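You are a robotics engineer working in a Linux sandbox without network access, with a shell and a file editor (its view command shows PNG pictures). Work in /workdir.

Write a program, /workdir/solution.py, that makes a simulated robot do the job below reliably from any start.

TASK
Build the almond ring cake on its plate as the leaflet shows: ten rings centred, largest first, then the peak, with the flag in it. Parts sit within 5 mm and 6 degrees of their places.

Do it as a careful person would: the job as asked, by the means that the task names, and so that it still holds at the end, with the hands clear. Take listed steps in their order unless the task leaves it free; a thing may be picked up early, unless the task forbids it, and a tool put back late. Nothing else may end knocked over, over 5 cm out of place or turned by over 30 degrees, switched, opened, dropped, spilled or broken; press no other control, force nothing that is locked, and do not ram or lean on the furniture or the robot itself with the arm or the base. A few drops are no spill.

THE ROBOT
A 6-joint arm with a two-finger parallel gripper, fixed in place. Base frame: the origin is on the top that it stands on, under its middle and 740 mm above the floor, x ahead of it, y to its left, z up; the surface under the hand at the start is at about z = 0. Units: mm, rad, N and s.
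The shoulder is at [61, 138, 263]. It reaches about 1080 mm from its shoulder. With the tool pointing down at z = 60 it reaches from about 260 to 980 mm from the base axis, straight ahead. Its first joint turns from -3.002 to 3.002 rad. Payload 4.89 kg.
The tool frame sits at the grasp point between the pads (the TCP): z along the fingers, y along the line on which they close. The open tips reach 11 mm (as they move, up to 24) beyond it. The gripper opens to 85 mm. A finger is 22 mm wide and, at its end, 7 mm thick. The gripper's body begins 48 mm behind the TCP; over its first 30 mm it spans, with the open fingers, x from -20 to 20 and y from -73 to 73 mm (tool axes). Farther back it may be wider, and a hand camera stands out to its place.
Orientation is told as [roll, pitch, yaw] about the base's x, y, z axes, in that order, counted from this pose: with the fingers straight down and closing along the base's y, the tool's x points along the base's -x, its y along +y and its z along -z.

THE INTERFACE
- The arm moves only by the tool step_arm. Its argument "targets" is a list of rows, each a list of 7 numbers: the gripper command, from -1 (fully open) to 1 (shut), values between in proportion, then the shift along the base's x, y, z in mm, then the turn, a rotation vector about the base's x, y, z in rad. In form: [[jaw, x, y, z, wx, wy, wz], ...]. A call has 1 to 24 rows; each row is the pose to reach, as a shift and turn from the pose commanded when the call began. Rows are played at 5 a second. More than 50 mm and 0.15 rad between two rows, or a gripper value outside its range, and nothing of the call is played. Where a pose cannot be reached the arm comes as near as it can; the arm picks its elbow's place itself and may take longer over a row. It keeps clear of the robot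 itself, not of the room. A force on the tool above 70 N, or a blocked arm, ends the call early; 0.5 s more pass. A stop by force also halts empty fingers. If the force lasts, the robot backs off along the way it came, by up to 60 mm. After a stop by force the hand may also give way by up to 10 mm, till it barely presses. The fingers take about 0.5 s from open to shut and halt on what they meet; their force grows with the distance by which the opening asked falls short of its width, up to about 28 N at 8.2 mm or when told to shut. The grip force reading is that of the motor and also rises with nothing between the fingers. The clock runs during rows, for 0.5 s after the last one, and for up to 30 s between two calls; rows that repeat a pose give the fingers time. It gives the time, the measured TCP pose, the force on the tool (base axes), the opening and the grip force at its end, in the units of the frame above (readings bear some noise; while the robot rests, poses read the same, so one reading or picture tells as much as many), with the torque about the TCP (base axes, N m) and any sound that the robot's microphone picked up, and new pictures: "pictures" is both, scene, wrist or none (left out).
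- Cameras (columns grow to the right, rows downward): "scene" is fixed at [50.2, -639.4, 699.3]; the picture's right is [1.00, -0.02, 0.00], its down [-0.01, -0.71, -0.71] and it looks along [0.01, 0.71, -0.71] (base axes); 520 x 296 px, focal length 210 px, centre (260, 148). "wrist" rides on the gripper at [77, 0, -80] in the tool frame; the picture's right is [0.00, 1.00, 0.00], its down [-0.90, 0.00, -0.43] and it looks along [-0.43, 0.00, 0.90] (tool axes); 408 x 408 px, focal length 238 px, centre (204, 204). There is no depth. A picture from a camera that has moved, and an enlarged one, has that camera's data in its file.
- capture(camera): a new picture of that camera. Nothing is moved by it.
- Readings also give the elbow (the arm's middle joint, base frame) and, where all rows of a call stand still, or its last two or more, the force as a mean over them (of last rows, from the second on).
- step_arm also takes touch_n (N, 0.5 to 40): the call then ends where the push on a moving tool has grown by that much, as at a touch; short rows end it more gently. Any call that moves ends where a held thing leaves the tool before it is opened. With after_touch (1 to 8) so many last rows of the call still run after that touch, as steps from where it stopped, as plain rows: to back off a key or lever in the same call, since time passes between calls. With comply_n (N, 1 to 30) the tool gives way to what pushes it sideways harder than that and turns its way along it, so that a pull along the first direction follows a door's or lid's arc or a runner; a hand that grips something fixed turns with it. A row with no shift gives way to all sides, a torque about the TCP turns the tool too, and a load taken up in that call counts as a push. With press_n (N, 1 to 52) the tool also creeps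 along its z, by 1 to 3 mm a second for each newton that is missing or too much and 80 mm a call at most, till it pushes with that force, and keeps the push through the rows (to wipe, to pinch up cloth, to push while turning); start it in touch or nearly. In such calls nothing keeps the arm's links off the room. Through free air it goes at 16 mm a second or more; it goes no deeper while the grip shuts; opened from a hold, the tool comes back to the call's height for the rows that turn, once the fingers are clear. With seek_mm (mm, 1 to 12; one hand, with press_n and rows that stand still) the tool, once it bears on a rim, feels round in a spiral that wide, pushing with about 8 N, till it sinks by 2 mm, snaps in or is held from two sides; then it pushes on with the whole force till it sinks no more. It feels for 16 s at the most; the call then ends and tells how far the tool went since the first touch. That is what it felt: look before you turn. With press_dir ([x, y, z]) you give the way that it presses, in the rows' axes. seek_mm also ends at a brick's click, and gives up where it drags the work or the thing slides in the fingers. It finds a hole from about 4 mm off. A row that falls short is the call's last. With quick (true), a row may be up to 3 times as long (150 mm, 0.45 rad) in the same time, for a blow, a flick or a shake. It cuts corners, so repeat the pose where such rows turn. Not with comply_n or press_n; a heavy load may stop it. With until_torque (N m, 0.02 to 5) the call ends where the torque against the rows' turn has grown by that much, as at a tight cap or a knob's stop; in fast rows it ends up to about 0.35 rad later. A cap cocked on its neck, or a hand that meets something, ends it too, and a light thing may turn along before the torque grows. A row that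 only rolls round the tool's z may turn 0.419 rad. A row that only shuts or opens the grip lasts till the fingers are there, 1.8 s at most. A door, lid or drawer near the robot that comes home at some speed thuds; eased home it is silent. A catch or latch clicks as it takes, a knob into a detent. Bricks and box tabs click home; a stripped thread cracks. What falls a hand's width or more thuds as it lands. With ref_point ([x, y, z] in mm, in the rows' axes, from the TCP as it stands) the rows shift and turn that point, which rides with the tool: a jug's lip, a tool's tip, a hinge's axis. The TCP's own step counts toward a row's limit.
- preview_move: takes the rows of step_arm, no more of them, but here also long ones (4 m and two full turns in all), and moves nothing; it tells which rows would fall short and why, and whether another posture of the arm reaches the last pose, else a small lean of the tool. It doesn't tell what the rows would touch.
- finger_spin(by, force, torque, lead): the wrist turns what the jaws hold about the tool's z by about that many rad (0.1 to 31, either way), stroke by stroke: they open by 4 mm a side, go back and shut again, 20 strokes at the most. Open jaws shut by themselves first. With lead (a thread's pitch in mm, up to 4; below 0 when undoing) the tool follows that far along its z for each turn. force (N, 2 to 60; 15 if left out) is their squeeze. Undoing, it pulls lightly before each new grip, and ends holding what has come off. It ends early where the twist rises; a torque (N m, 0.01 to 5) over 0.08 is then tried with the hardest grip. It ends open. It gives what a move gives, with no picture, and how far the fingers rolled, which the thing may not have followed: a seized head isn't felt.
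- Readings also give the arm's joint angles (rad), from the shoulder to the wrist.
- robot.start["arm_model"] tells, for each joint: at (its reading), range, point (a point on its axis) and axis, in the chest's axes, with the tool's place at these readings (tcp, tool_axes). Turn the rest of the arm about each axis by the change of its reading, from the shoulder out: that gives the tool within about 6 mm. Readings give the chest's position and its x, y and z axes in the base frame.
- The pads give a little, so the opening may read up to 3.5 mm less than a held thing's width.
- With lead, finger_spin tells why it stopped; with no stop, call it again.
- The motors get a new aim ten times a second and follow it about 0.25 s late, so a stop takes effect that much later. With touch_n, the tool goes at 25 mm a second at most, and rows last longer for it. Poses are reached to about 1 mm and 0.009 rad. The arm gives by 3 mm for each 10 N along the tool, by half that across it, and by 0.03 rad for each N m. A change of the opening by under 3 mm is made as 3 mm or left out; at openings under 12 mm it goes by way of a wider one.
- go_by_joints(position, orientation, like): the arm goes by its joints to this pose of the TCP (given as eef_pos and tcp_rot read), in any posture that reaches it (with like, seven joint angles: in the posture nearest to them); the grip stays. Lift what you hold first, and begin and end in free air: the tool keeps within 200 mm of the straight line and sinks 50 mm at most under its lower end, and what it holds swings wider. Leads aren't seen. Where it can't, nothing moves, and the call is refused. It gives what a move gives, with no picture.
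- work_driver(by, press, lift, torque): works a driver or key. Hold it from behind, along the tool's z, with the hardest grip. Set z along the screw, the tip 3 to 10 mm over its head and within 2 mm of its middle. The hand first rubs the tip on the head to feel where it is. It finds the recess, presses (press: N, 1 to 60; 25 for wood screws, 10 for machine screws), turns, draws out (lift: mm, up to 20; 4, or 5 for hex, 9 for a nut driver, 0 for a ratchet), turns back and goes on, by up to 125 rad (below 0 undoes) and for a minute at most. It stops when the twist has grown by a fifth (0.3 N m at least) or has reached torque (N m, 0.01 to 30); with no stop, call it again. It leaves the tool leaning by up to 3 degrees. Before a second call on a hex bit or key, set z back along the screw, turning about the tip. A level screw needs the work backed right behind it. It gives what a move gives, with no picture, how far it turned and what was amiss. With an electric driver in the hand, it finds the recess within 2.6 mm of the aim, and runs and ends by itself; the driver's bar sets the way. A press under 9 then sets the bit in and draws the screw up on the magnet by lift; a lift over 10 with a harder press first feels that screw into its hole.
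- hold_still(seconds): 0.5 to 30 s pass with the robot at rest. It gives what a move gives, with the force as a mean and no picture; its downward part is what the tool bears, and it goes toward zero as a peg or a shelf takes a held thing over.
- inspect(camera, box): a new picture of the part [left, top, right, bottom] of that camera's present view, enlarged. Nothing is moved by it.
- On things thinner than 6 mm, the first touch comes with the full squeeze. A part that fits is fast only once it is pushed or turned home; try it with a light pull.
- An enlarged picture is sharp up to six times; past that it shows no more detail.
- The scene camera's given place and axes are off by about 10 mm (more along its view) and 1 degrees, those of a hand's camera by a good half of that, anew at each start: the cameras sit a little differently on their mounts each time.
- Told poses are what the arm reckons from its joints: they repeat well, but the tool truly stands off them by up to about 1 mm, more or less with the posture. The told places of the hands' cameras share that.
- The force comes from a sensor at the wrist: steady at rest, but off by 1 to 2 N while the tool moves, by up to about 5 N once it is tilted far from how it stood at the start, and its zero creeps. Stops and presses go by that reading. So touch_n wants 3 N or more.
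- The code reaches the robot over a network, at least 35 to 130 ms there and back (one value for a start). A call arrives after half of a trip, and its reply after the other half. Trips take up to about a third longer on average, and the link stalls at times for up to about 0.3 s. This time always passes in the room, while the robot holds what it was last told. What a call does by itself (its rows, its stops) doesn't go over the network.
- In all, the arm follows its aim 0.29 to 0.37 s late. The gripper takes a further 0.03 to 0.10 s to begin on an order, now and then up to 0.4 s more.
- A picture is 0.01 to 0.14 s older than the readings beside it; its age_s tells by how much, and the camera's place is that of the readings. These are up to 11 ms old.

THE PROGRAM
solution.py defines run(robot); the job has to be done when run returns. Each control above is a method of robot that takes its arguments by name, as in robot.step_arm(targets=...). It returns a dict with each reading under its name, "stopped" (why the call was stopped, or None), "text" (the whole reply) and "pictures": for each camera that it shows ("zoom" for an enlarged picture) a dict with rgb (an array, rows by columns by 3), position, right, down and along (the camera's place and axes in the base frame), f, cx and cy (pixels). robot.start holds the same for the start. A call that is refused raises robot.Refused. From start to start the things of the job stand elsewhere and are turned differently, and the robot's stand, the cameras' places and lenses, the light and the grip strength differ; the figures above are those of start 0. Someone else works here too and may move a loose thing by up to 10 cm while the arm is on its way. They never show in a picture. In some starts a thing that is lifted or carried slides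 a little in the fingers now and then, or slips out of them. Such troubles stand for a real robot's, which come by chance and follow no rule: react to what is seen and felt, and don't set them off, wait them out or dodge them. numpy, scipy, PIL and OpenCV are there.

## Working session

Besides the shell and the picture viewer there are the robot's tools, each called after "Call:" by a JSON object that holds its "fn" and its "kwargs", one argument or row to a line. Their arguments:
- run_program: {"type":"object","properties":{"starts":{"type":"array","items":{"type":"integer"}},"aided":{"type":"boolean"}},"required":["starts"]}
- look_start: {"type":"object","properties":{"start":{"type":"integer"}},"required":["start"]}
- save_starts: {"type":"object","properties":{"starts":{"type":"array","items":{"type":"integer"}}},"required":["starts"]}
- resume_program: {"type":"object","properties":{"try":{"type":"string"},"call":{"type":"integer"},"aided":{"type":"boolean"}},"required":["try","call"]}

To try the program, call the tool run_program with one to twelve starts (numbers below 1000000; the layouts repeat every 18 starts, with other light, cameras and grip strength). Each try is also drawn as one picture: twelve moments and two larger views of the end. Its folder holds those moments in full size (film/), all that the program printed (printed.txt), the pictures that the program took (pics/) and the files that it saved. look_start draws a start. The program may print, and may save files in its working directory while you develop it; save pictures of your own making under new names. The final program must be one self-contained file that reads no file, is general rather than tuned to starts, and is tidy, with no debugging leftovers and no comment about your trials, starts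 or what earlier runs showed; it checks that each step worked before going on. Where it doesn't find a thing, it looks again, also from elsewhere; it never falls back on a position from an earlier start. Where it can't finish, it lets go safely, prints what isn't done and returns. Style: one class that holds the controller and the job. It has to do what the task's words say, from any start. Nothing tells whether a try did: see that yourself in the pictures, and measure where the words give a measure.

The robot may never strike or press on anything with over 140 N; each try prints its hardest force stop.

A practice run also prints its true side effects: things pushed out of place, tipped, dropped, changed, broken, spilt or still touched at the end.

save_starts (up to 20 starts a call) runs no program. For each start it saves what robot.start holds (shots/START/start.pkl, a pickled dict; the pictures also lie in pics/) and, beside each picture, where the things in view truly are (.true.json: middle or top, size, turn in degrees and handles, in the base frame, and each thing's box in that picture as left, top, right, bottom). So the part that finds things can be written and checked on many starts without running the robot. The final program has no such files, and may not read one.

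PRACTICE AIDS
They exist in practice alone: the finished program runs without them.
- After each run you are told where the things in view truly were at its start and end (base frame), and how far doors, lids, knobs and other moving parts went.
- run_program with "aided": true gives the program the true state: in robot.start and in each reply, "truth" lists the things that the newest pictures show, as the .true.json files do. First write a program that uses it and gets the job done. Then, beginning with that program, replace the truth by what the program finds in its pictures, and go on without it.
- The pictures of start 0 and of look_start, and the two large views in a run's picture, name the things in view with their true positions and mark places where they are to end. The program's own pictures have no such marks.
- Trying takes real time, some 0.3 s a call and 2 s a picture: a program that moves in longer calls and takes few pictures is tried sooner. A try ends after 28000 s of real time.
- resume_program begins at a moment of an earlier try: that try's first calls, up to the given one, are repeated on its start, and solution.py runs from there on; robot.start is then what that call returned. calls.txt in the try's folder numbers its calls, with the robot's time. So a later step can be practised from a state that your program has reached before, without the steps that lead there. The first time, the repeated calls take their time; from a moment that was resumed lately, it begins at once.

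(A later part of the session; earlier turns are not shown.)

```bash
cd /workdir; ls; ls dev src; cat src/a_head.py src/b_arm.py
```

```text
dev
pics
runs
shots
solution.py
src
src_v0
start0
dev:
base.py
c0.npy
cal1.py
carve.py
ed.py
last.sh
lay.py
leaf.py
leaf2.py
log.py
m.png
m2.png
meas.py
mk.sh
mont.py
off.py
ov.py
sc0.png
sc1.png
show.py
squash.py
sup.py
t1.py
t2.py
t_mask.py
wr0.png
wr1.png

src:
a_head.py
b_arm.py
c_eye.py
d_job.py
"""Builds the almond ring cake: ten rings on the plate, largest first, then the peak and the flag.

All parts are found with the hand camera by fitting their outlines to the pictures. The camera's
mount is calibrated on the plate's blue line. Poses are 4 x 4 matrices; units are mm, rad and N.
"""
import itertools
from types import SimpleNamespace as Record

import cv2
import numpy as np
from scipy import ndimage
from scipy.spatial.transform import Rotation

UP = np.array([0.0, 0.0, 1.0])
TOOL_DOWN = np.diag([-1.0, 1.0, -1.0, 1.0])
FULLY_OPEN, FINGER_WIDTH = 85.0, 22.0
CAMERA_AT = np.array([77.0, 0.0, -80.0])
CLEAR_SIGHT = np.array([-0.18, 0.0, 0.984])     # middle of the view that the fingers leave free
SIGHT_UPRIGHT = 0.18                            # the pitch at which that view goes straight down
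BAKED, RED, BLUE = range(3)                     # colour channels

# Round parts have their origin in the middle of their underside; profiles are (radius, height).
BOARD_TOP = 8.0
PLATE_RADIUS, PLATE_TOP, PLATE_LINE = 95.0, 30.0, (85.8, 89.0)
RING_RADII = range(70, 20, -5)
RING_WALL, RING_HEIGHT = 17.0, 16.0
RING_PROFILE = np.array([(-17, 0), (-17.2, 8.5), (-15.2, 13.4), (-11, 16), (-6, 16), (-2.2, 13.5),
                         (0, 9), (-0.2, 0)])
PEAK_PROFILE = np.array([(18.9, 0), (19, 10), (17.4, 15.3), (14.8, 19.8), (9.2, 23.8), (4, 25)])
PEAK_RADIUS, PEAK_HEIGHT, PEAK_BORE = 19, 25.0, 2.6

# The flag has its origin in its bead, z up the pole and x along the cloth.
BEAD_RADIUS, BEAD_HALF, POLE_RADIUS, PIN_END, POLE_END = 6.5, 7.0, 2.0, -26.5, 40.0
CLOTH_X, CLOTH_Z = (2.0, 12.0, 16.3, 35.2), (14.5, 24.3, 28.6, 38.5)
CLOTH_MIDDLE = np.array([19.0, 0.0, 26.5])
HOLDER_RADIUS, HOLDER_TOP = 10.0, 28.0

# The leaflet has its origin in the middle of its foot edge, x to the reader's right, y behind it.
LEAFLET_HALF, LEAFLET_LENGTH, LEAFLET_DEPTH = 210.0, 307.0, 197.0
LEAFLET_SLOPE = np.array([0.0, np.sin(np.pi / 6), np.cos(np.pi / 6)])
LEAFLET_DRAWINGS = {25: (-160, -80), 45: (0, 80, 160), 58: (-160, -80), 115: range(-160, 161, 80),
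                    145: range(-160, 161, 80), 232: (-80, 0, 80, 160)}   # way up the sheet: xs
LEAFLET_GUTTER = 40.0                           # from a drawing's middle to blank paper

# Viewpoints: (heading, distance from the arm, yaw) over the work top; (distance, yaw, lean, side).
OVERVIEW = ((-1.1, 430, 0.0), (-0.55, 620, 0.0), (0.0, 800, 0.0), (0.45, 800, 0.0), (0.5, 480, 1.4),
            (0.2, 450, 2.5), (-0.4, 450, 1.4))
CALIBRATION = ((230, 2.2, 0.0, 0.0), (200, 1.1, -0.45, 0.0), (380, 0.3, 0.0, 0.0), (200, 0.0, 0.3, 0.45),
               (200, -0.8, -0.3, -0.3), (230, -1.9, 0.0, 0.0))

# How far a fit may go from its start: shifts, turns, and the squash between the pads.
ANYHOW = (30, 30, 10, 0.3, 0.3, 0.5, 0)
LEVEL = (30, 30, 2, 0.02, 0.02, 0.5, 0)
PINCHED_CAKE = (4, 0.6, 4, 0.02, 0.2, 0.03, 0.015)
PINCHED_FLAG = (4, 0.6, 4, 0.1, 0.2, 0.1, 0)
LIKELY, SURE, CERTAIN = 0.4, 0.6, 0.8           # shares of an outline that the pictures bear out
SAFE_HEIGHT, HOVER, LIFT = 460.0, 40.0, 32.0
GENTLE = (4.2, 6.8)                             # a grip that holds a baked part and leaves no dent
TILTS = (0.0, 0.2, -0.2, 0.4, -0.4, 0.55, -0.55, 0.7, -0.7)


def unit(v):
    return v / (np.linalg.norm(v, axis=-1, keepdims=True) + 1e-12)


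def wrap(angle):
    return (angle + np.pi) % (2 * np.pi) - np.pi


def pose(position=(0, 0, 0), turn=(0, 0, 0)):
    """The pose at a position, turned by a rotation vector."""
    result = np.eye(4)
    result[:3, :3] = cv2.Rodrigues(np.array(turn, float))[0]
    result[:3, 3] = position
    return result


def spin(yaw=0.0, pitch=0.0, roll=0.0):
    return pose(turn=(0, 0, yaw)) @ pose(turn=(0, pitch, 0)) @ pose(turn=(roll, 0, 0))


def carry_over(frame, points):
    """Points of a frame, told in the frame's parent."""
    return np.asarray(points, float) @ frame[:3, :3].T + frame[:3, 3]


def local(frame, points):
    return (np.asarray(points, float) - frame[:3, 3]) @ frame[:3, :3]


def tilt_of(frame):
    return np.arccos(np.clip(frame[2, 2], -1, 1))


def righted(frame):
    """The frame after the least turn about its origin that sets its z upright."""
    result = pose(turn=unit(np.cross(frame[:3, 2], UP)) * tilt_of(frame)) @ frame
    result[:3, 3] = frame[:3, 3]
    return result


def spokes(count):
    angles = np.linspace(0, 2 * np.pi, count, endpoint=False)
    return np.stack([np.cos(angles), np.sin(angles), np.zeros(count)], 1)


def grid(xs, ys, zs):
    return np.array(list(itertools.product(xs, ys, zs)), float)


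def balls(centres, radius):
    return np.column_stack([centres, np.full(len(centres), radius)])


def tip_reach(opening):
    """How far the finger tips reach beyond the TCP; they swing forward as they close."""
    return np.sqrt(57.0 ** 2 - (opening / 2 - 6) ** 2) - 32.8


def make_part(kind, radius, seat=0.0):
    """A part with its height over the plate, its profile and the balls (x, y, z, radius) in it."""
    profile = None
    if kind == "ring":
        profile = RING_PROFILE + (radius, 0)
        body = balls(spokes(int(radius * 0.7)) * (radius - 8.5) + 8 * UP, 8.5)
    elif kind == "peak":
        profile = PEAK_PROFILE
        body = np.vstack([balls(spokes(10) * 11 + 8 * UP, 8), balls([15 * UP], 10)])
    elif kind == "flag":
        body = np.vstack([balls(grid([0], [0], np.linspace(-24, 38, 16)), 2), balls([0 * UP], 6.5),
                          balls(grid(np.linspace(4, 33, 8), [0], np.linspace(15.5, 37.5, 6)), 1)])
    else:
        profile, body = np.array([(radius, -PLATE_TOP), (radius, 0)]), None
    name = f"{2 * radius} mm ring" if kind == "ring" else kind
    return Record(kind=kind, name=name, radius=radius, seat=seat, profile=profile, body=body,
                  pose=None)


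def round_outline(part, eye):
    """The silhouette of a ring or the peak: points and outward normals, in the part's frame."""
    radial = spokes(96 if part.radius > 40 else 72)
    slope = np.arctan2(part.profile[:, 0] - (radial @ eye)[:, None], eye[2] - part.profile[:, 1])
    sides = [(slope.argmax(1), 1)] + [(slope.argmin(1), -1)] * (part.kind == "ring")
    points, normals = [], []
    for corner, sign in sides:
        angle = slope[np.arange(len(radial)), corner][:, None]
        points.append(radial * part.profile[corner, :1] + UP * part.profile[corner, 1:])
        normals.append(sign * (radial * np.cos(angle) + UP * np.sin(angle)))
    points, normals = np.vstack(points), np.vstack(normals)
    sight = unit(points - eye)
    depths = np.linspace(-45, 45, 46)[:, None]
    probes = (points + 0.7 * normals)[:, None] + sight[:, None] * depths
    hidden = (round_distance(part, probes, exact=True) < 0).any(1)
    points, normals = points[~hidden], normals[~hidden]
    if part.kind == "peak" and unit(eye)[2] > 0.96:
        points = np.vstack([points, spokes(32) * PEAK_BORE + 23.5 * UP])
        normals = np.vstack([normals, -spokes(32)])
    return points, normals, np.full(len(points), BAKED)


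def round_distance(part, points, exact=False):
    """Distance of points from a round part, below zero inside; without exact, corners are square."""
    radius, height = np.hypot(points[..., 0], points[..., 1]), points[..., 2]
    outer, inner = part.radius, part.radius - RING_WALL if part.kind == "ring" else -part.radius
    if exact and part.kind == "ring":
        outer = np.interp(height, part.profile[:3:-1, 1], part.profile[:3:-1, 0])
        inner = np.interp(height, part.profile[:4, 1], part.profile[:4, 0])
    elif exact:
        outer = np.interp(height, part.profile[:, 1], part.profile[:, 0])
    across = np.maximum(radius - outer, inner - radius)
    along = np.maximum(height - part.profile[:, 1].max(), part.profile[:, 1].min() - height)
    outside = np.hypot(np.maximum(across, 0), np.maximum(along, 0))
    return outside + np.minimum(np.maximum(across, along), 0)


def edge_normals(points, tangents, outward, eye):
    normals = unit(np.cross(tangents, points - eye))
    return normals * np.sign((normals * outward).sum(-1, keepdims=True))


def plate_outline(eye):
    """Both borders of the plate's broad blue line."""
    radial = np.vstack([spokes(90)] * 2)
    points = radial * np.repeat(PLATE_LINE, 90)[:, None]
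    outward = radial * np.repeat([-1, 1], 90)[:, None]
    return points, edge_normals(points, np.cross(UP, radial), outward, eye), np.full(180, BLUE)


def flag_outline(eye):
    """The sides and ends of pin, bead and pole, and the borders of the cloth's red fields."""
    side = unit(np.cross(UP, eye))
    pieces = []
    for radius, low, high in ((POLE_RADIUS, PIN_END + 4, -BEAD_HALF - 2),
                              (BEAD_RADIUS, 1 - BEAD_HALF, BEAD_HALF - 1),
                              (POLE_RADIUS, BEAD_HALF + 2, POLE_END - 1)):
        for sign in (-1, 1):
            points = np.outer(np.linspace(low, high, 10), UP) + sign * radius * side
            pieces.append((points, UP, sign * side, BAKED))
    pieces.append((PIN_END * UP + np.outer([-0.4, 0, 0.4], side), side, -UP, BAKED))
    across = np.array([1.0, 0.0, 0.0])
    for (x0, x1), (z0, z1) in itertools.product(np.reshape(CLOTH_X, (2, 2)), np.reshape(CLOTH_Z, (2, 2))):
        xs, zs = np.arange(x0 + 2, x1 - 1, 2.5), np.linspace(z0 + 1.5, z1 - 1.5, 4)
        pieces += [(grid(xs, [0], [z0]), across, -UP, RED), (grid(xs, [0], [z1]), across, UP, RED),
                   (grid([x1], [0], zs), UP, across, RED)]
        if x0 > POLE_RADIUS:
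            pieces.append((grid([x0], [0], zs), UP, -across, RED))
    points = np.vstack([piece[0] for piece in pieces])
    normals = np.vstack([edge_normals(*piece[:3], eye) for piece in pieces])
    channels = np.concatenate([np.full(len(piece[0]), piece[3]) for piece in pieces])
    probes = points[:, None] + unit(points - eye)[:, None] * np.linspace(-30, 30, 41)[:, None]
    hidden = ((np.hypot(probes[..., 0], probes[..., 1]) < BEAD_RADIUS - 0.5)
              & (abs(probes[..., 2]) < BEAD_HALF + 0.5)).any(1)
    if abs(unit(eye - 26 * UP)[1]) < 0.2:
        hidden |= channels == RED
    return points[~hidden], normals[~hidden], channels[~hidden]


def outline(part, eye):
    if part.kind == "plate":
        return plate_outline(eye)
    return flag_outline(eye) if part.kind == "flag" else round_outline(part, eye)


def camera_pose(picture):
    axes = np.stack([picture["right"], picture["down"], picture["along"]], 1)
    return pose(picture["position"], Rotation.from_matrix(axes).as_rotvec())


def sample(image, pixels):
    """An image's values at pixel places of any shape; zero outside it."""
    flat = np.clip(pixels.reshape(-1, pixels.shape[-2], 2), -9, 9999).astype(np.float32)
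    values = cv2.remap(image, flat, None, cv2.INTER_LINEAR)
    return values.reshape(pixels.shape[:-1] + image.shape[2:])


def pinch(frame, tilt, width, depth):
    """The tool pose that closes along the frame's y on its origin, the tips depth below that.

    The tool leans by tilt about the closing line; the origin stays well within the pads.
    """
    side, slope = (1 if tilt >= 0 else -1), np.tan(abs(tilt)) + 1e-9
    down, inward = np.array([-np.sin(tilt), 0, np.cos(tilt)]), side * np.array([np.cos(tilt), 0, np.sin(tilt)])
    corner = np.array([-side * FINGER_WIDTH / 2, 0, tip_reach(width)])
    span = (-depth * slope, min(depth / slope, FINGER_WIDTH / np.cos(tilt) - depth * slope))
    return frame @ spin(0, tilt) @ TOOL_DOWN @ pose(depth * down - corner - np.mean(span) * inward)


def hand_boxes(opening):
    """Point sets in the tool frame whose hulls cover the fingers and their links."""
    gap, tip = opening / 2, tip_reach(opening)
    finger = [grid((-12, 12), (gap - 0.8, gap + 8), (tip + 0.5, tip - 40)),
              np.vstack([grid((-10, 10), (gap, gap + 13), [tip - 8]),
                         grid((-15, 15), (gap - 2, gap + 18), (tip - 36, tip - 60))]),
              np.vstack([grid((-19, 19), (gap - 2, gap + 34), [tip - 45]),
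                         grid((-19, 19), (min(gap - 2, 22), 73), [-60])])]
    return finger + [box * (1, -1, 1) for box in finger] + [grid((-23, 23), (-35, 35), (-48, -62))]


def finger_balls(opening):
    gap, tip = opening / 2, tip_reach(opening)
    finger = np.vstack([balls(grid((-8, 0, 8), [gap + 3.5], tip - np.array([3.5, 10, 17])), 3.5),
                        balls(grid((-5, 5), [gap + 6], (tip - 25, tip - 35)), 6),
                        balls(grid([0], [gap + 13], [tip - 50]), 15)])
    return np.vstack([finger, finger * (1, -1, 1, 1)])


def hand_balls(opening):
    """Balls in the tool frame that cover fingers, gripper and camera."""
    return np.vstack([finger_balls(opening), balls(grid([0], (-50, -17, 17, 50), [-62]), 25),
                      balls(grid([0], [0], (-100, -130, -160, -195)), 43),
                      balls([CAMERA_AT + (4, 0, -9)], 27), balls([(50, 0, -105)], 18)])


def part_distance(part, points, exact=False):
    """Distance of points (base frame) from a part."""
    points = local(part.pose, points)
    if part.kind != "flag":
        return round_distance(part, points, exact)
    x, y, z = np.moveaxis(points, -1, 0)

    def beyond(value, low, high):
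        return np.maximum(np.maximum(low - value, value - high), 0)

    radius = np.hypot(x, y)
    pole = np.hypot(radius, beyond(z, PIN_END + 2, POLE_END - 2)) - POLE_RADIUS
    bead = np.hypot(np.maximum(radius - 4, 0), beyond(z, 2.5 - BEAD_HALF, BEAD_HALF - 2.5)) - 2.5
    cloth = np.sqrt(beyond(x, 0, CLOTH_X[-1]) ** 2 + y ** 2 + beyond(z, CLOTH_Z[0], CLOTH_Z[-1]) ** 2)
    return np.minimum(np.minimum(pole, bead), cloth - 0.5)


def leaflet_distance(leaflet, points):
    """Distance of points from the wedge that the leaflet and its stand fill."""
    points = local(leaflet, points)
    section = points[..., 1:]
    corners = np.array([(0, 0), LEAFLET_LENGTH * LEAFLET_SLOPE[1:], (LEAFLET_DEPTH, 0)])
    nearest, inside = np.inf, True
    for first, second in zip(corners[:-1], corners[1:]):
        side, offset = second - first, section - first
        share = np.clip(offset @ side / (side @ side), 0, 1)
        nearest = np.minimum(nearest, np.linalg.norm(offset - share[..., None] * side, axis=-1))
        inside = inside & (side[0] * offset[..., 1] < side[1] * offset[..., 0])
    return np.hypot(np.where(inside, 0, nearest), np.maximum(abs(points[..., 0]) - LEAFLET_HALF, 0))


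class CakeBuilder:
    """Drives the arm and the hand camera through the job. A step that fails raises RuntimeError."""

    def __init__(self, robot):
        self.robot = robot
        self.reading = robot.start
        self.arm = self.measure_arm(robot.start)
        self.opening = FULLY_OPEN               # as asked
        self.mount = np.eye(4)                  # the camera's true pose in its told one
        self.hand_in_camera = np.linalg.inv(camera_pose(robot.start["pictures"]["wrist"])) @ self.hand
        self.leaflet = None
        self.plate = make_part("plate", PLATE_RADIUS)
        rings = [make_part("ring", radius, level * RING_HEIGHT) for level, radius in enumerate(RING_RADII)]
        self.peak = make_part("peak", PEAK_RADIUS, len(rings) * RING_HEIGHT)
        self.flag = make_part("flag", 45, self.peak.seat + PEAK_HEIGHT + BEAD_HALF)
        self.parts = rings + [self.peak, self.flag]
        self.level = 0                          # so many parts are in their places
        self.held = None
        self.hold = None                        # the held part's pose in the tool frame
        self.snags = np.zeros((0, 4))           # balls on other things in the fingers' way
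        self.first_places = []

    # ------------------------------------------------------------------ the arm and the room

    @staticmethod
    def measure_arm(start):
        model = start["arm_model"]
        point, axis = np.array(model["point"], float), np.array(model["axis"], float)

        def link(first, second):
            return np.linalg.norm(np.cross(point[second] - point[first], axis[1]))

        return Record(base=point[0] + start["chest position"], upper=link(1, 3), fore=link(3, 4),
                      upper_offset=(point[1] - point[0]) @ axis[1],
                      fore_offset=(point[3] - point[0]) @ axis[1],
                      offset=(point[5] - point[0]) @ axis[1],
                      wrist=abs((point[6] - point[5]) @ axis[5]),
                      hand=(np.array(model["tcp"]) - point[5]) @ axis[6],
                      limits=np.delete(np.array(model["range"], float), 2, axis=0))

    @property
    def hand(self):
        return pose(self.reading["eef_pos"]) @ spin(*self.reading["tcp_rot"][::-1]) @ TOOL_DOWN

    def posture(self, hands):
        """For an array of tool poses: wrist angles, whether the arm gets there, balls on its links."""
        arm = self.arm
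        centre = hands[:, :3, 3] - arm.hand * hands[:, :3, 2] - arm.base
        spread = np.maximum(np.hypot(centre[:, 0], centre[:, 1]), arm.offset + 1)
        swing = np.arctan2(centre[:, 1], centre[:, 0]) - np.arcsin(arm.offset / spread)
        ahead = np.stack([np.cos(swing), np.sin(swing), 0 * swing], 1)
        left = np.cross(UP, ahead)
        turn = np.stack([ahead, left, 0 * ahead + UP], 1) @ hands[:, :3, :3] @ TOOL_DOWN[:3, :3]
        pitch = np.arctan2(turn[:, 0, 2], turn[:, 2, 2])
        roll = np.arcsin(np.clip(-turn[:, 1, 2], -1, 1))
        twist = np.arctan2(turn[:, 1, 0], turn[:, 1, 1])
        out = np.sqrt(spread ** 2 - arm.offset ** 2) - arm.wrist * np.cos(pitch)
        high = centre[:, 2] + arm.wrist * np.sin(pitch)
        stretch = (out ** 2 + high ** 2 - arm.upper ** 2 - arm.fore ** 2) / (2 * arm.upper * arm.fore)
        bend = np.arccos(np.clip(stretch, -1, 1))
        lean = np.arctan2(out, high) - np.arctan2(arm.fore * np.sin(bend), arm.upper + arm.fore * np.cos(bend))
        joints = np.stack([swing, lean, bend, lean + bend - pitch, np.pi / 2 - roll, -twist], 1)
        able = ((joints > arm.limits[:, 0] + 0.12) & (joints < arm.limits[:, 1] - 0.12)).all(1)
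        able &= (bend > 0.25) & (abs(roll) < 1.15) & (out > 90)
        elbow = arm.upper * (ahead * np.sin(lean)[:, None] + UP * np.cos(lean)[:, None])
        wrist = ahead * out[:, None] + UP * high[:, None]
        links = [(left * arm.upper_offset, elbow + left * arm.upper_offset, 52, 16),
                 (elbow + left * 25, elbow + left * (arm.upper_offset + 10), 58, 5),
                 (elbow + left * arm.fore_offset, wrist + left * arm.fore_offset, 42, 16),
                 (wrist - left * 15, wrist + left * arm.offset, 43, 7),
                 (wrist + left * arm.offset + 0.1 * (wrist + left * arm.offset - centre), centre, 43, 5)]
        centres = np.concatenate([np.linspace(a, b, count, axis=1) for a, b, _, count in links], 1)
        radii = np.concatenate([np.full(count, radius) for _, _, radius, count in links])
        return Record(angles=np.stack([swing, pitch, roll, twist], 1), able=able,
                      centres=centres + arm.base, radii=radii)

    def things(self, but=None):
        return [part for part in [self.plate] + self.parts
                if part.pose is not None and part is not self.held and part is not but]

    def distance_from_things(self, points, but=None):
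        nearest = np.full(points.shape[:-1], np.inf)
        for part in self.things(but):
            nearest = np.minimum(nearest, part_distance(part, points))
        for snag in self.snags:
            nearest = np.minimum(nearest, np.linalg.norm(points - snag[:3], axis=-1) - snag[3])
        return nearest

    def clearance(self, hands, opening=None, at_work=False):
        """For tool poses: the room round arm, hand and load; far below zero if out of reach.

        At work the fingers and the load are meant to be near things and count for the leaflet only.
        """
        hands = np.asarray(hands)
        opening = self.opening if opening is None else opening
        shape, close = hand_balls(opening), len(finger_balls(opening))
        if self.held is not None:
            load = np.column_stack([carry_over(self.hold, self.held.body[:, :3]), self.held.body[:, 3]])
            shape, close = np.vstack([load, shape]), close + len(load)
        arm = self.posture(hands)
        centres = shape[:, :3] @ hands[:, :3, :3].transpose(0, 2, 1) + hands[:, None, :3, 3]
        centres, radii = np.concatenate([centres, arm.centres], 1), np.append(shape[:, 3], arm.radii)
        first = close if at_work else 0
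        room = np.minimum(self.distance_from_things(centres[:, first:]), centres[:, first:, 2] - BOARD_TOP)
        room = (room - radii[first:]).min(1)
        if self.leaflet is not None:
            room = np.minimum(room, (leaflet_distance(self.leaflet, centres) - radii).min(1))
        return np.where(arm.able, room, -1000.0)

    # ------------------------------------------------------------------ moving

    def play(self, hands, touch=None):
        """Moves through tool poses; tells whether a touch ended the move."""
        hands = list(hands)
        extra = {} if touch is None else {"touch_n": touch}
        for first in range(0, len(hands), 24):
            now, jaw = self.hand, 1 - 2 * self.opening / FULLY_OPEN
            rows = [[jaw, *(hand[:3, 3] - now[:3, 3]),
                     *Rotation.from_matrix(hand[:3, :3] @ now[:3, :3].T).as_rotvec()]
                    for hand in hands[first:first + 24]]
            self.reading = self.robot.step_arm(targets=np.array(rows).tolist(), **extra)
            if self.held is not None and not self.holding():
                self.lose()
            if self.reading["stopped"] and touch is None:
                raise RuntimeError(f"a move ended early ({self.reading['stopped']})")
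            if self.reading["stopped"]:
                return True
        return False

    def line(self, start, goal, step):
        """Tool poses along a straight line, with the wrist's joints turning evenly."""
        first, last = self.posture(np.array([start, goal])).angles
        shift = goal[:3, 3] - start[:3, 3]
        count = int(np.ceil(max(np.linalg.norm(shift) / step, abs(last - first).sum() / 0.125, 1)))
        shares = np.arange(1, count + 1) / count
        hands = []
        for share in shares:
            swing, pitch, roll, twist = first + share * (last - first)
            hands.append(pose(start[:3, 3] + share * shift) @ spin(swing, pitch, roll) @ spin(twist) @ TOOL_DOWN)
        return hands

    def move(self, goal, step=20.0, touch=None):
        return self.play(self.line(self.hand, goal, step) + [goal], touch)

    def rise(self, by, step=10.0):
        """Goes straight up, by as much of the way as the arm's reach allows."""
        heights = np.linspace(0, by, int(np.ceil(by / step)) + 1)[1:]
        hands = np.array([pose(height * UP) @ self.hand for height in heights])
        hands = list(hands[np.logical_and.accumulate(self.posture(hands).able | (heights <= 30))])
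        self.play(hands + hands[-1:])

    def route(self, start, goal):
        """A clear way: up, across and down. A load is carried low, a free hand goes the short way."""
        ends = self.clearance([start, goal])
        low, end = start[2, 3], goal[2, 3]
        lifts = np.array([0, 20, 45, 80, 125, 180, 250, 330])
        loaded = self.held is not None
        step, margin = (28, 10) if loaded else (42, 20)

        def cost(heights):
            first, second = heights
            if loaded:
                return first + second + 2 * abs(first - second)
            across = np.linalg.norm(goal[:2, 3] - start[:2, 3])
            return first - low + abs(second - end) + np.hypot(across, first - second)

        seconds = np.unique(np.append(low + lifts, end + lifts))
        for first, second in sorted(itertools.product(low + lifts, seconds), key=cost):
            corners = [start, pose((first - low) * UP) @ start, pose((second - end) * UP) @ goal, goal]
            way = []
            for a, b in zip(corners[:-1], corners[1:]):
                if not np.allclose(a, b):
                    way += self.line(a, b, 12)
            if not way or self.clearance(way).min() > min(margin, ends.min() - 2):
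                return [hand for a, b in zip(corners[:-1], corners[1:]) if not np.allclose(a, b)
                        for hand in self.line(a, b, step) + [b]] + [goal]
        return None

    def travel(self, goal):
        way = self.route(self.hand, goal)
        if way is None:
            raise RuntimeError("there is no clear way for the arm")
        self.play(way)

    def set_opening(self, opening):
        self.opening = float(np.clip(opening, 0, FULLY_OPEN))
        row = [1 - 2 * self.opening / FULLY_OPEN] + [0.0] * 6
        self.reading = self.robot.step_arm(targets=[row] * 2)

    def holding(self):
        return self.reading["gripper_force"] > 1.0 and self.reading["opening"] > self.opening + 0.3

    def lose(self):
        """Notes that the held part is gone, about under where it was."""
        part, self.held = self.held, None
        position = (self.hand @ self.hold)[:3, 3]
        part.pose = pose((position[0], position[1], BOARD_TOP))
        raise RuntimeError(f"the {part.name} slipped out of the fingers")
```

```bash
cd /workdir; cat src/c_eye.py
```

```text
    # ------------------------------------------------------------------ pictures

    def snap(self):
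        return self.make_view(self.robot.capture(camera="wrist")["pictures"]["wrist"])

    def make_view(self, picture):
        told = camera_pose(picture)
        red, green, blue = np.moveaxis(picture["rgb"].astype(np.float32), 2, 0)
        colours = np.dstack([np.minimum(red - blue, 2.5 * (green - blue)),
                             red - 2 * green + blue, blue - red])
        return Record(told=told, focal=picture["f"], colours=colours, red=red,
                      centre=np.array([picture["cx"], picture["cy"]]) - 0.5,
                      hand=told @ self.hand_in_camera, opening=self.reading["opening"])

    def camera(self, view):
        return view.told @ self.mount

    def project(self, view, points):
        seen = local(self.camera(view), points)
        return seen[..., :2] / np.maximum(seen[..., 2:], 1.0) * view.focal + view.centre

    def unproject(self, view, pixel, height):
        camera = self.camera(view)
        ray = camera[:3, :3] @ np.append((np.asarray(pixel) - view.centre) / view.focal, 1)
        return camera[:3, 3] + ray * (height - camera[2, 3]) / min(ray[2], -0.05)

    def mask(self, view, hulls):
        """A picture that is zero within the hulls of point sets, and one elsewhere."""
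        free = np.ones(view.red.shape, np.float32)
        for points in hulls:
            pixels = np.clip(self.project(view, points), -9999, 9999).astype(np.int32)
            cv2.fillConvexPoly(free, cv2.convexHull(pixels), 0)
        return free

    def free_of_hand(self, view):
        return self.mask(view, [carry_over(view.hand, box) for box in hand_boxes(view.opening)])

    def table_colours(self, view):
        """The view's colours without the hand and the leaflet's drawings."""
        free = self.free_of_hand(view)
        if self.leaflet is not None:
            sheet = grid((-LEAFLET_HALF, LEAFLET_HALF), [0], [0])
            sheet = carry_over(self.leaflet, np.vstack([sheet, sheet + LEAFLET_LENGTH * LEAFLET_SLOPE]))
            if local(self.camera(view), sheet)[:, 2].min() > 10:
                free *= self.mask(view, [sheet])
        return view.colours * free[..., None]

    def plan_view(self, view, image, corner, size, cell, height):
        """The image as it would lie on a level plane, in cells counted from a corner."""
        xs, ys = np.meshgrid(np.arange(size) * cell + corner[0], np.arange(size) * cell + corner[1])
        return sample(image, self.project(view, np.dstack([xs, ys, np.full(xs.shape, height)])))

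    def viewpoint(self, target, distance, yaw, lean, side):
        """A clear tool pose that has the target in plain sight, turned as nearly as can be as asked."""
        heading = np.arctan2(*(target - self.arm.base)[1::-1])
        choices = sorted(itertools.product((0, 0.4, -0.4, 0.9, -0.9, 1.5, -1.5), (0, 0.15, 0.3, 0.45, 0.6),
                                           (0, 50, 120)), key=lambda c: abs(c[0]) + 3 * c[1] + c[2] / 40)
        hands = []
        for turn, outward, farther in choices:
            hand = spin(heading, -outward) @ spin(yaw + turn, lean + SIGHT_UPRIGHT, side) @ TOOL_DOWN
            hand[:3, 3] = target - hand[:3, :3] @ (CAMERA_AT + (distance + farther) * CLEAR_SIGHT)
            hands.append(hand)
        clear = np.flatnonzero(self.clearance(hands) > 22)
        if not len(clear):
            raise RuntimeError("there is no place to look from")
        return hands[clear[0]]

    def look(self, target, distance, yaw=0.0, lean=0.0, side=0.0):
        self.travel(self.viewpoint(np.asarray(target, float), distance, yaw, lean, side))
        return self.snap()

    # ------------------------------------------------------------------ fitting outlines

    def stands_out(self, part, eye, points, channels):
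        """Which lines of sight pass by the other baked parts, against which no outline would show."""
        free = np.ones(len(points), bool)
        sight = unit(points - eye)
        for other in self.things(but=part):
            middle = other.pose[:3, 3] + RING_HEIGHT / 2 * UP - eye
            depths = sight @ middle
            near = free & (channels != RED) & (middle @ middle - depths ** 2 < (other.radius + 8) ** 2)
            if other.kind in ("ring", "peak") and near.any():
                depths = depths[near, None] + np.arange(-other.radius - 8, other.radius + 8, 3.0)
                probes = eye + sight[near, None] * depths[..., None]
                free[near] = (part_distance(other, probes, exact=True) > 0).all(1)
        return free

    def edges(self, view, part, frame, reach):
        """Seeks the part's outline in a view, up to reach on either side of where frame puts it."""
        eye = self.camera(view)[:3, 3]
        model, normals, channels = outline(part, local(frame, eye))
        points, normals = carry_over(frame, model), normals @ frame[:3, :3].T
        pixel = max(local(self.camera(view), frame[:3, 3])[2], 40) / view.focal
        half = int(np.ceil(max(reach / pixel, 1.5) * 2))
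        offsets = np.arange(-half - 6, half + 7) * pixel / 2
        pixels = self.project(view, points[:, None] + normals[:, None] * offsets[:, None])
        free = sample(self.free_of_hand(view), pixels) > 0.99
        rows = np.arange(len(points))
        values = sample(view.colours, pixels)[rows, :, channels]
        if part.kind in ("ring", "peak"):
            values = ndimage.grey_closing(values, (1, int(3.0 / pixel) | 1))      # fills in the icing
        drop = -ndimage.gaussian_filter1d(values, 1.5, axis=1, order=1) * 5
        inside = np.roll(ndimage.maximum_filter1d(values, 5, axis=1), 3, axis=1)
        usable = ndimage.minimum_filter1d(free, 9, axis=1)
        seen = usable[:, half + 6].copy()
        seen[seen] = self.stands_out(part, eye, (points + 2.5 * pixel * normals)[seen], channels[seen])
        least = np.where(channels == BLUE, 12, 40)[:, None]
        crest = (drop >= np.roll(drop, 1, axis=1)) & (drop >= np.roll(drop, -1, axis=1))
        strength = np.where(usable & crest & (inside > least) & (drop > 0.35 * least), drop, 0)
        strength *= 1 - 0.5 * (offsets / offsets[-7]) ** 2
        best = strength[:, 6:-6].argmax(1) + 6
        before, at, after = (drop[rows, best + shift] for shift in (-1, 0, 1))
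        fine = np.clip((before - after) / (2 * np.minimum(before - 2 * at + after, -1e-6)), -0.5, 0.5)
        found = seen & (strength[rows, best] > 0)
        places = points + normals * (offsets[best] + fine * pixel / 2)[:, None]
        return Record(model=model[found], normals=normals[found], places=places[found], pixel=pixel,
                      seen=seen.sum(), total=len(points), view=view)

    @staticmethod
    def misses(edges, frame):
        return ((edges.places - carry_over(frame, edges.model)) * edges.normals).sum(1)

    def agreement(self, part, view, frame):
        """How many outline points a view could show, and how many of them it does show."""
        edges = self.edges(view, part, frame, 2.0)
        close = abs(self.misses(edges, frame)) < 0.45 + 0.6 * edges.pixel
        return edges.seen, close.sum()

    def fit(self, part, views, start, reach, doubt):
        """The pose near start that fits the views best, and how much of its outline they bear out.

        A held part moves about the pinch, in the tool's axes, and looks squashed between the pads.
        """
        pivot, prior = pose(start[:3, 3]), np.zeros(7)
        if part is self.held:
            pivot = views[0].hand @ pose((tip_reach(views[0].opening) - 5) * UP)
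            prior[6] = 2 * doubt[6]
        state, firmness = prior.copy(), np.maximum(doubt, 1e-5) ** -2.0

        def placed(squash):
            return pivot @ np.diag([1, 1 - squash, 1, 1]) @ pose(state[:3], state[3:6]) @ np.linalg.inv(pivot) @ start

        for span in (reach, reach * 0.6, max(reach * 0.3, 2.0), 2.0):
            found = [self.edges(view, part, placed(state[6]), span) for view in views]
            for _ in range(3):
                frame = placed(state[6])
                matrix, vector = np.diag(firmness), (prior - state) * firmness
                for edges in found:
                    misses, normals = self.misses(edges, frame), edges.normals @ pivot[:3, :3]
                    arms = local(pivot, carry_over(frame, edges.model)) - state[:3]
                    slopes = np.column_stack([normals, np.cross(arms, normals), -(arms * normals)[:, 1]])
                    scale = 0.2 * span + 0.3 * edges.pixel
                    weights = 0.1 / scale ** 2 / (1 + (misses / scale) ** 2)
                    matrix += slopes.T @ (slopes * weights[:, None])
                    vector += slopes.T @ (misses * weights)
                state += np.linalg.solve(matrix, vector)
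        seen, met = np.sum([self.agreement(part, view, placed(state[6])) for view in views], axis=0)
        return Record(pose=placed(0.0), seen=seen, share=met / max(seen, 40))

    # ------------------------------------------------------------------ finding things

    def round_guesses(self, part, view, height):
        """Places on a level where the view shows something like this round part."""
        cell, eye = 2.0, self.camera(view)[:3, 3]
        size = int(2.3 * (eye[2] - height) / cell)
        corner = self.unproject(view, view.centre * (1, 0.7), height)[:2] - size * cell / 2
        plate = part.kind == "plate"
        image = self.table_colours(view)[..., BLUE if plate else BAKED]
        plan = self.plan_view(view, image, corner, size, cell, height + (0 if plate else 9))
        inner, outer = PLATE_LINE if plate else (part.radius - RING_WALL, part.radius)
        inner = -20 if part.kind == "peak" else inner
        steps = np.arange(-(outer // cell) - 6, outer // cell + 7) * cell
        radius = np.hypot(*np.meshgrid(steps, steps))
        on = (radius >= inner) & (radius <= outer)
        off = (radius >= inner - 9) & (radius <= outer + 9) & ((radius < inner - 2) | (radius > outer + 2))
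        response = cv2.filter2D(plan, -1, on / on.sum() - off / off.sum())
        guesses = []
        for _ in range(3):
            row, column = np.unravel_index(response.argmax(), response.shape)
            if response[row, column] < (4 if plate else 18):
                break
            guesses.append(pose((corner[0] + column * cell, corner[1] + row * cell, height)))
            cv2.circle(response, (int(column), int(row)), 8, 0, -1)
        return guesses

    def flag_guesses(self, view, views, heights):
        """Poses, lying or standing, that put the flag's cloth on a red patch of one of the views."""
        red = cv2.GaussianBlur(self.table_colours(view)[..., RED], (0, 0), 1.0)
        patches = cv2.morphologyEx((red > 55).astype(np.uint8), cv2.MORPH_CLOSE, np.ones((9, 9), np.uint8))
        _, _, stats, middles = cv2.connectedComponentsWithStats(patches)
        largest = np.argsort(-stats[1:, cv2.CC_STAT_AREA])[:3] + 1
        attitudes = [(0, 0)] + list(itertools.product((-np.pi / 2, np.pi / 2), (-0.4, 0, 0.4)))
        turns = np.array([spin(yaw, 0, tip) @ spin(roll)
                          for yaw in np.radians(range(0, 360, 8)) for tip, roll in attitudes])
        marks = ((RED, 1, grid((7, 21, 29), [0], (19, 34))),
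                 (RED, -1, np.vstack([grid([14], [0], (19, 26.5, 34)), grid((7, 25), [0], (10, 26.5, 43))])),
                 (BAKED, 1, grid([0], [0], (-20, -13, -3, 3))),
                 (BAKED, -0.5, grid((-8, 8), [0], (-20, -14))))
        images = [cv2.GaussianBlur(each.colours, (0, 0), 1.0) for each in views]
        scored = []
        for middle, height in itertools.product(middles[largest], heights):
            frames = turns.copy()
            frames[:, :3, 3] = self.unproject(view, middle, height) - turns[:, :3, :3] @ CLOTH_MIDDLE
            score = np.where(frames[:, 2, 3] > 0, 0.0, -np.inf)
            for (channel, sign, points), (each, image) in itertools.product(marks, zip(views, images)):
                places = points @ frames[:, :3, :3].transpose(0, 2, 1) + frames[:, None, :3, 3]
                score += sign * np.clip(sample(image, self.project(each, places))[..., channel], 0, 150).mean(1)
            scored += [(score[index], frames[index]) for index in np.argsort(-score)[:2]]
        return [frame for _, frame in sorted(scored, key=lambda pair: -pair[0])[:3]]

    def showing(self, views, frame):
        """Those of the views whose picture takes in a place."""
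        return [view for view in views
                if (abs(self.project(view, frame[:3, 3]) - view.centre) < view.centre).all()]

    def spot(self, part, views, levels=(BOARD_TOP,)):
        """Fits for a part that lies on one of the levels or near its last place, the best first."""
        guesses = [] if part.pose is None else [part.pose]
        for view in views:
            if part.kind == "flag":
                heights = [level + up for level in levels for up in (-4, 4, 14)]
                heights.append(HOLDER_TOP + BEAD_HALF + CLOTH_MIDDLE[2])
                heights += [carry_over(frame, CLOTH_MIDDLE)[2] for frame in guesses[:1]]
                guesses += self.flag_guesses(view, views, heights)
                continue
            for guess in (guess for level in levels for guess in self.round_guesses(part, view, level)):
                if all(np.linalg.norm(guess[:3, 3] - other[:3, 3]) > 5 for other in guesses):
                    guesses.append(guess)
        fits = []
        for guess in guesses:
            showing = self.showing(views, guess)
            if showing:
                fits.append(self.fit(part, showing, guess, 4.0 if part.kind == "flag" else 8.0,
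                                     ANYHOW if len(showing) > 1 else LEVEL))
        return sorted((fit for fit in fits if fit.pose[2, 3] > -5), key=lambda fit: -fit.share)

    def find_leaflet(self, views):
        """Finds the leaflet by its rows of brown drawings between blank gutters."""
        cell, size, pad = 7.0, 290, 45
        corner = np.array([-450.0, -1015.0])
        images = [cv2.GaussianBlur(np.clip(view.colours[..., BAKED], 0, 70), (0, 0), 1.5) for view in views]
        plans = {way: [self.plan_view(view, image, corner, size, cell, way * LEAFLET_SLOPE[2])
                       for view, image in zip(views, images)] for way in LEAFLET_DRAWINGS}
        masks = {way: [self.plan_view(view, self.free_of_hand(view), corner, size, cell, way * LEAFLET_SLOPE[2])
                       for view in views] for way in LEAFLET_DRAWINGS}

        def shifted(plan, shift):
            column, row = np.round(shift[:2] / cell).astype(int) + pad
            return plan[..., row:row + size - 2 * pad, column:column + size - 2 * pad]

        inks = {way: np.array(plans[way]) * masks[way] for way in plans}
        blanks = {way: np.where(np.array(masks[way]) > 0.99, plans[way], 70).astype(np.float32) for way in plans}
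        best, leaflet = 0.0, None
        for yaw in np.radians(np.arange(0, 360, 2.5)):
            turn, score = spin(yaw)[:3, :3], 0.0
            gutter = turn[:, 0] * LEAFLET_GUTTER
            for way, xs in LEAFLET_DRAWINGS.items():
                for x in xs:
                    place = turn @ (way * LEAFLET_SLOPE + (x, 0, 0))
                    blank = np.maximum(shifted(blanks[way], place - gutter), shifted(blanks[way], place + gutter))
                    score = score + np.maximum((shifted(inks[way], place) - blank).max(0), 0)
            if score.max() > best:
                row, column = np.unravel_index(score.argmax(), score.shape)
                best, leaflet = score.max(), pose((*(corner + (np.array([column, row]) + pad) * cell), 0)) @ spin(yaw)
        return leaflet, best / sum(len(xs) for xs in LEAFLET_DRAWINGS.values())

    def find_holder(self, views):
        """Notes the flag's wooden holder, known by its black hole, if it stands near the flag."""
        cell, size = 0.5, 320
        corner = self.flag.pose[:2, 3] - size * cell / 2
        darkness = np.inf
        for view in views:
            plan = self.plan_view(view, view.red * self.free_of_hand(view), corner, size, cell, HOLDER_TOP)
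            around = cv2.morphologyEx(plan, cv2.MORPH_CLOSE, cv2.getStructuringElement(cv2.MORPH_ELLIPSE, (17, 17)))
            darkness = np.minimum(darkness, cv2.GaussianBlur((around - plan) / (around + 10), (0, 0), 2))
        xs, ys = np.meshgrid(np.arange(size) * cell + corner[0], np.arange(size) * cell + corner[1])
        places = np.dstack([xs, ys, np.full(xs.shape, HOLDER_TOP - 10)])
        for part in self.things():
            darkness[part_distance(part, places) < 6] = 0
        row, column = np.unravel_index(darkness.argmax(), darkness.shape)
        if darkness[row, column] > 0.3:
            holder = places[row, column] + np.outer((-4, 3), UP)
            self.snags = np.vstack([self.snags, balls(holder, HOLDER_RADIUS + 0.5)])

    def calibrate(self, views):
        """Finds the camera's mount, and the plate, from views of the plate; tells how well they agree."""
        self.mount = np.eye(4)
        starts = [self.spot(self.plate, [view], [PLATE_TOP]) for view in views]
        if not all(starts):
            return 0.0
        starts = [fits[0].pose for fits in starts]
        doubt = np.array([100, 100, 1.5, 6, 6, 6, 0.015, 0.015, 0.015])
        state = np.zeros(9)
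        origin = np.append(starts[0][:2, 3], PLATE_TOP)
        for scale in (3.0, 0.5, 0.3):
            matrix, vector = np.diag(doubt ** -2), -state / doubt ** 2
            frame = pose(origin + state[:3])
            for view, start in zip(views, starts):
                edges = self.edges(view, self.plate, start if scale > 1 else frame, 2.5)
                camera, misses = self.camera(view), self.misses(edges, frame)
                normals = edges.normals @ camera[:3, :3]
                slopes = np.hstack([edges.normals, -normals, -np.cross(local(camera, edges.places), normals)])
                weights = 0.3 / (1 + (misses / scale) ** 2) / min(scale, 0.5) ** 2
                matrix += slopes.T @ (slopes * weights[:, None])
                vector += slopes.T @ (misses * weights)
            state += np.linalg.solve(matrix, vector)
            self.mount = pose(state[3:6], state[6:])
        self.plate.pose = pose(origin + state[:3])
        counts = np.array([self.agreement(self.plate, view, self.plate.pose) for view in views])
        return (counts[:, 1] / np.maximum(counts[:, 0], 50)).min()
```

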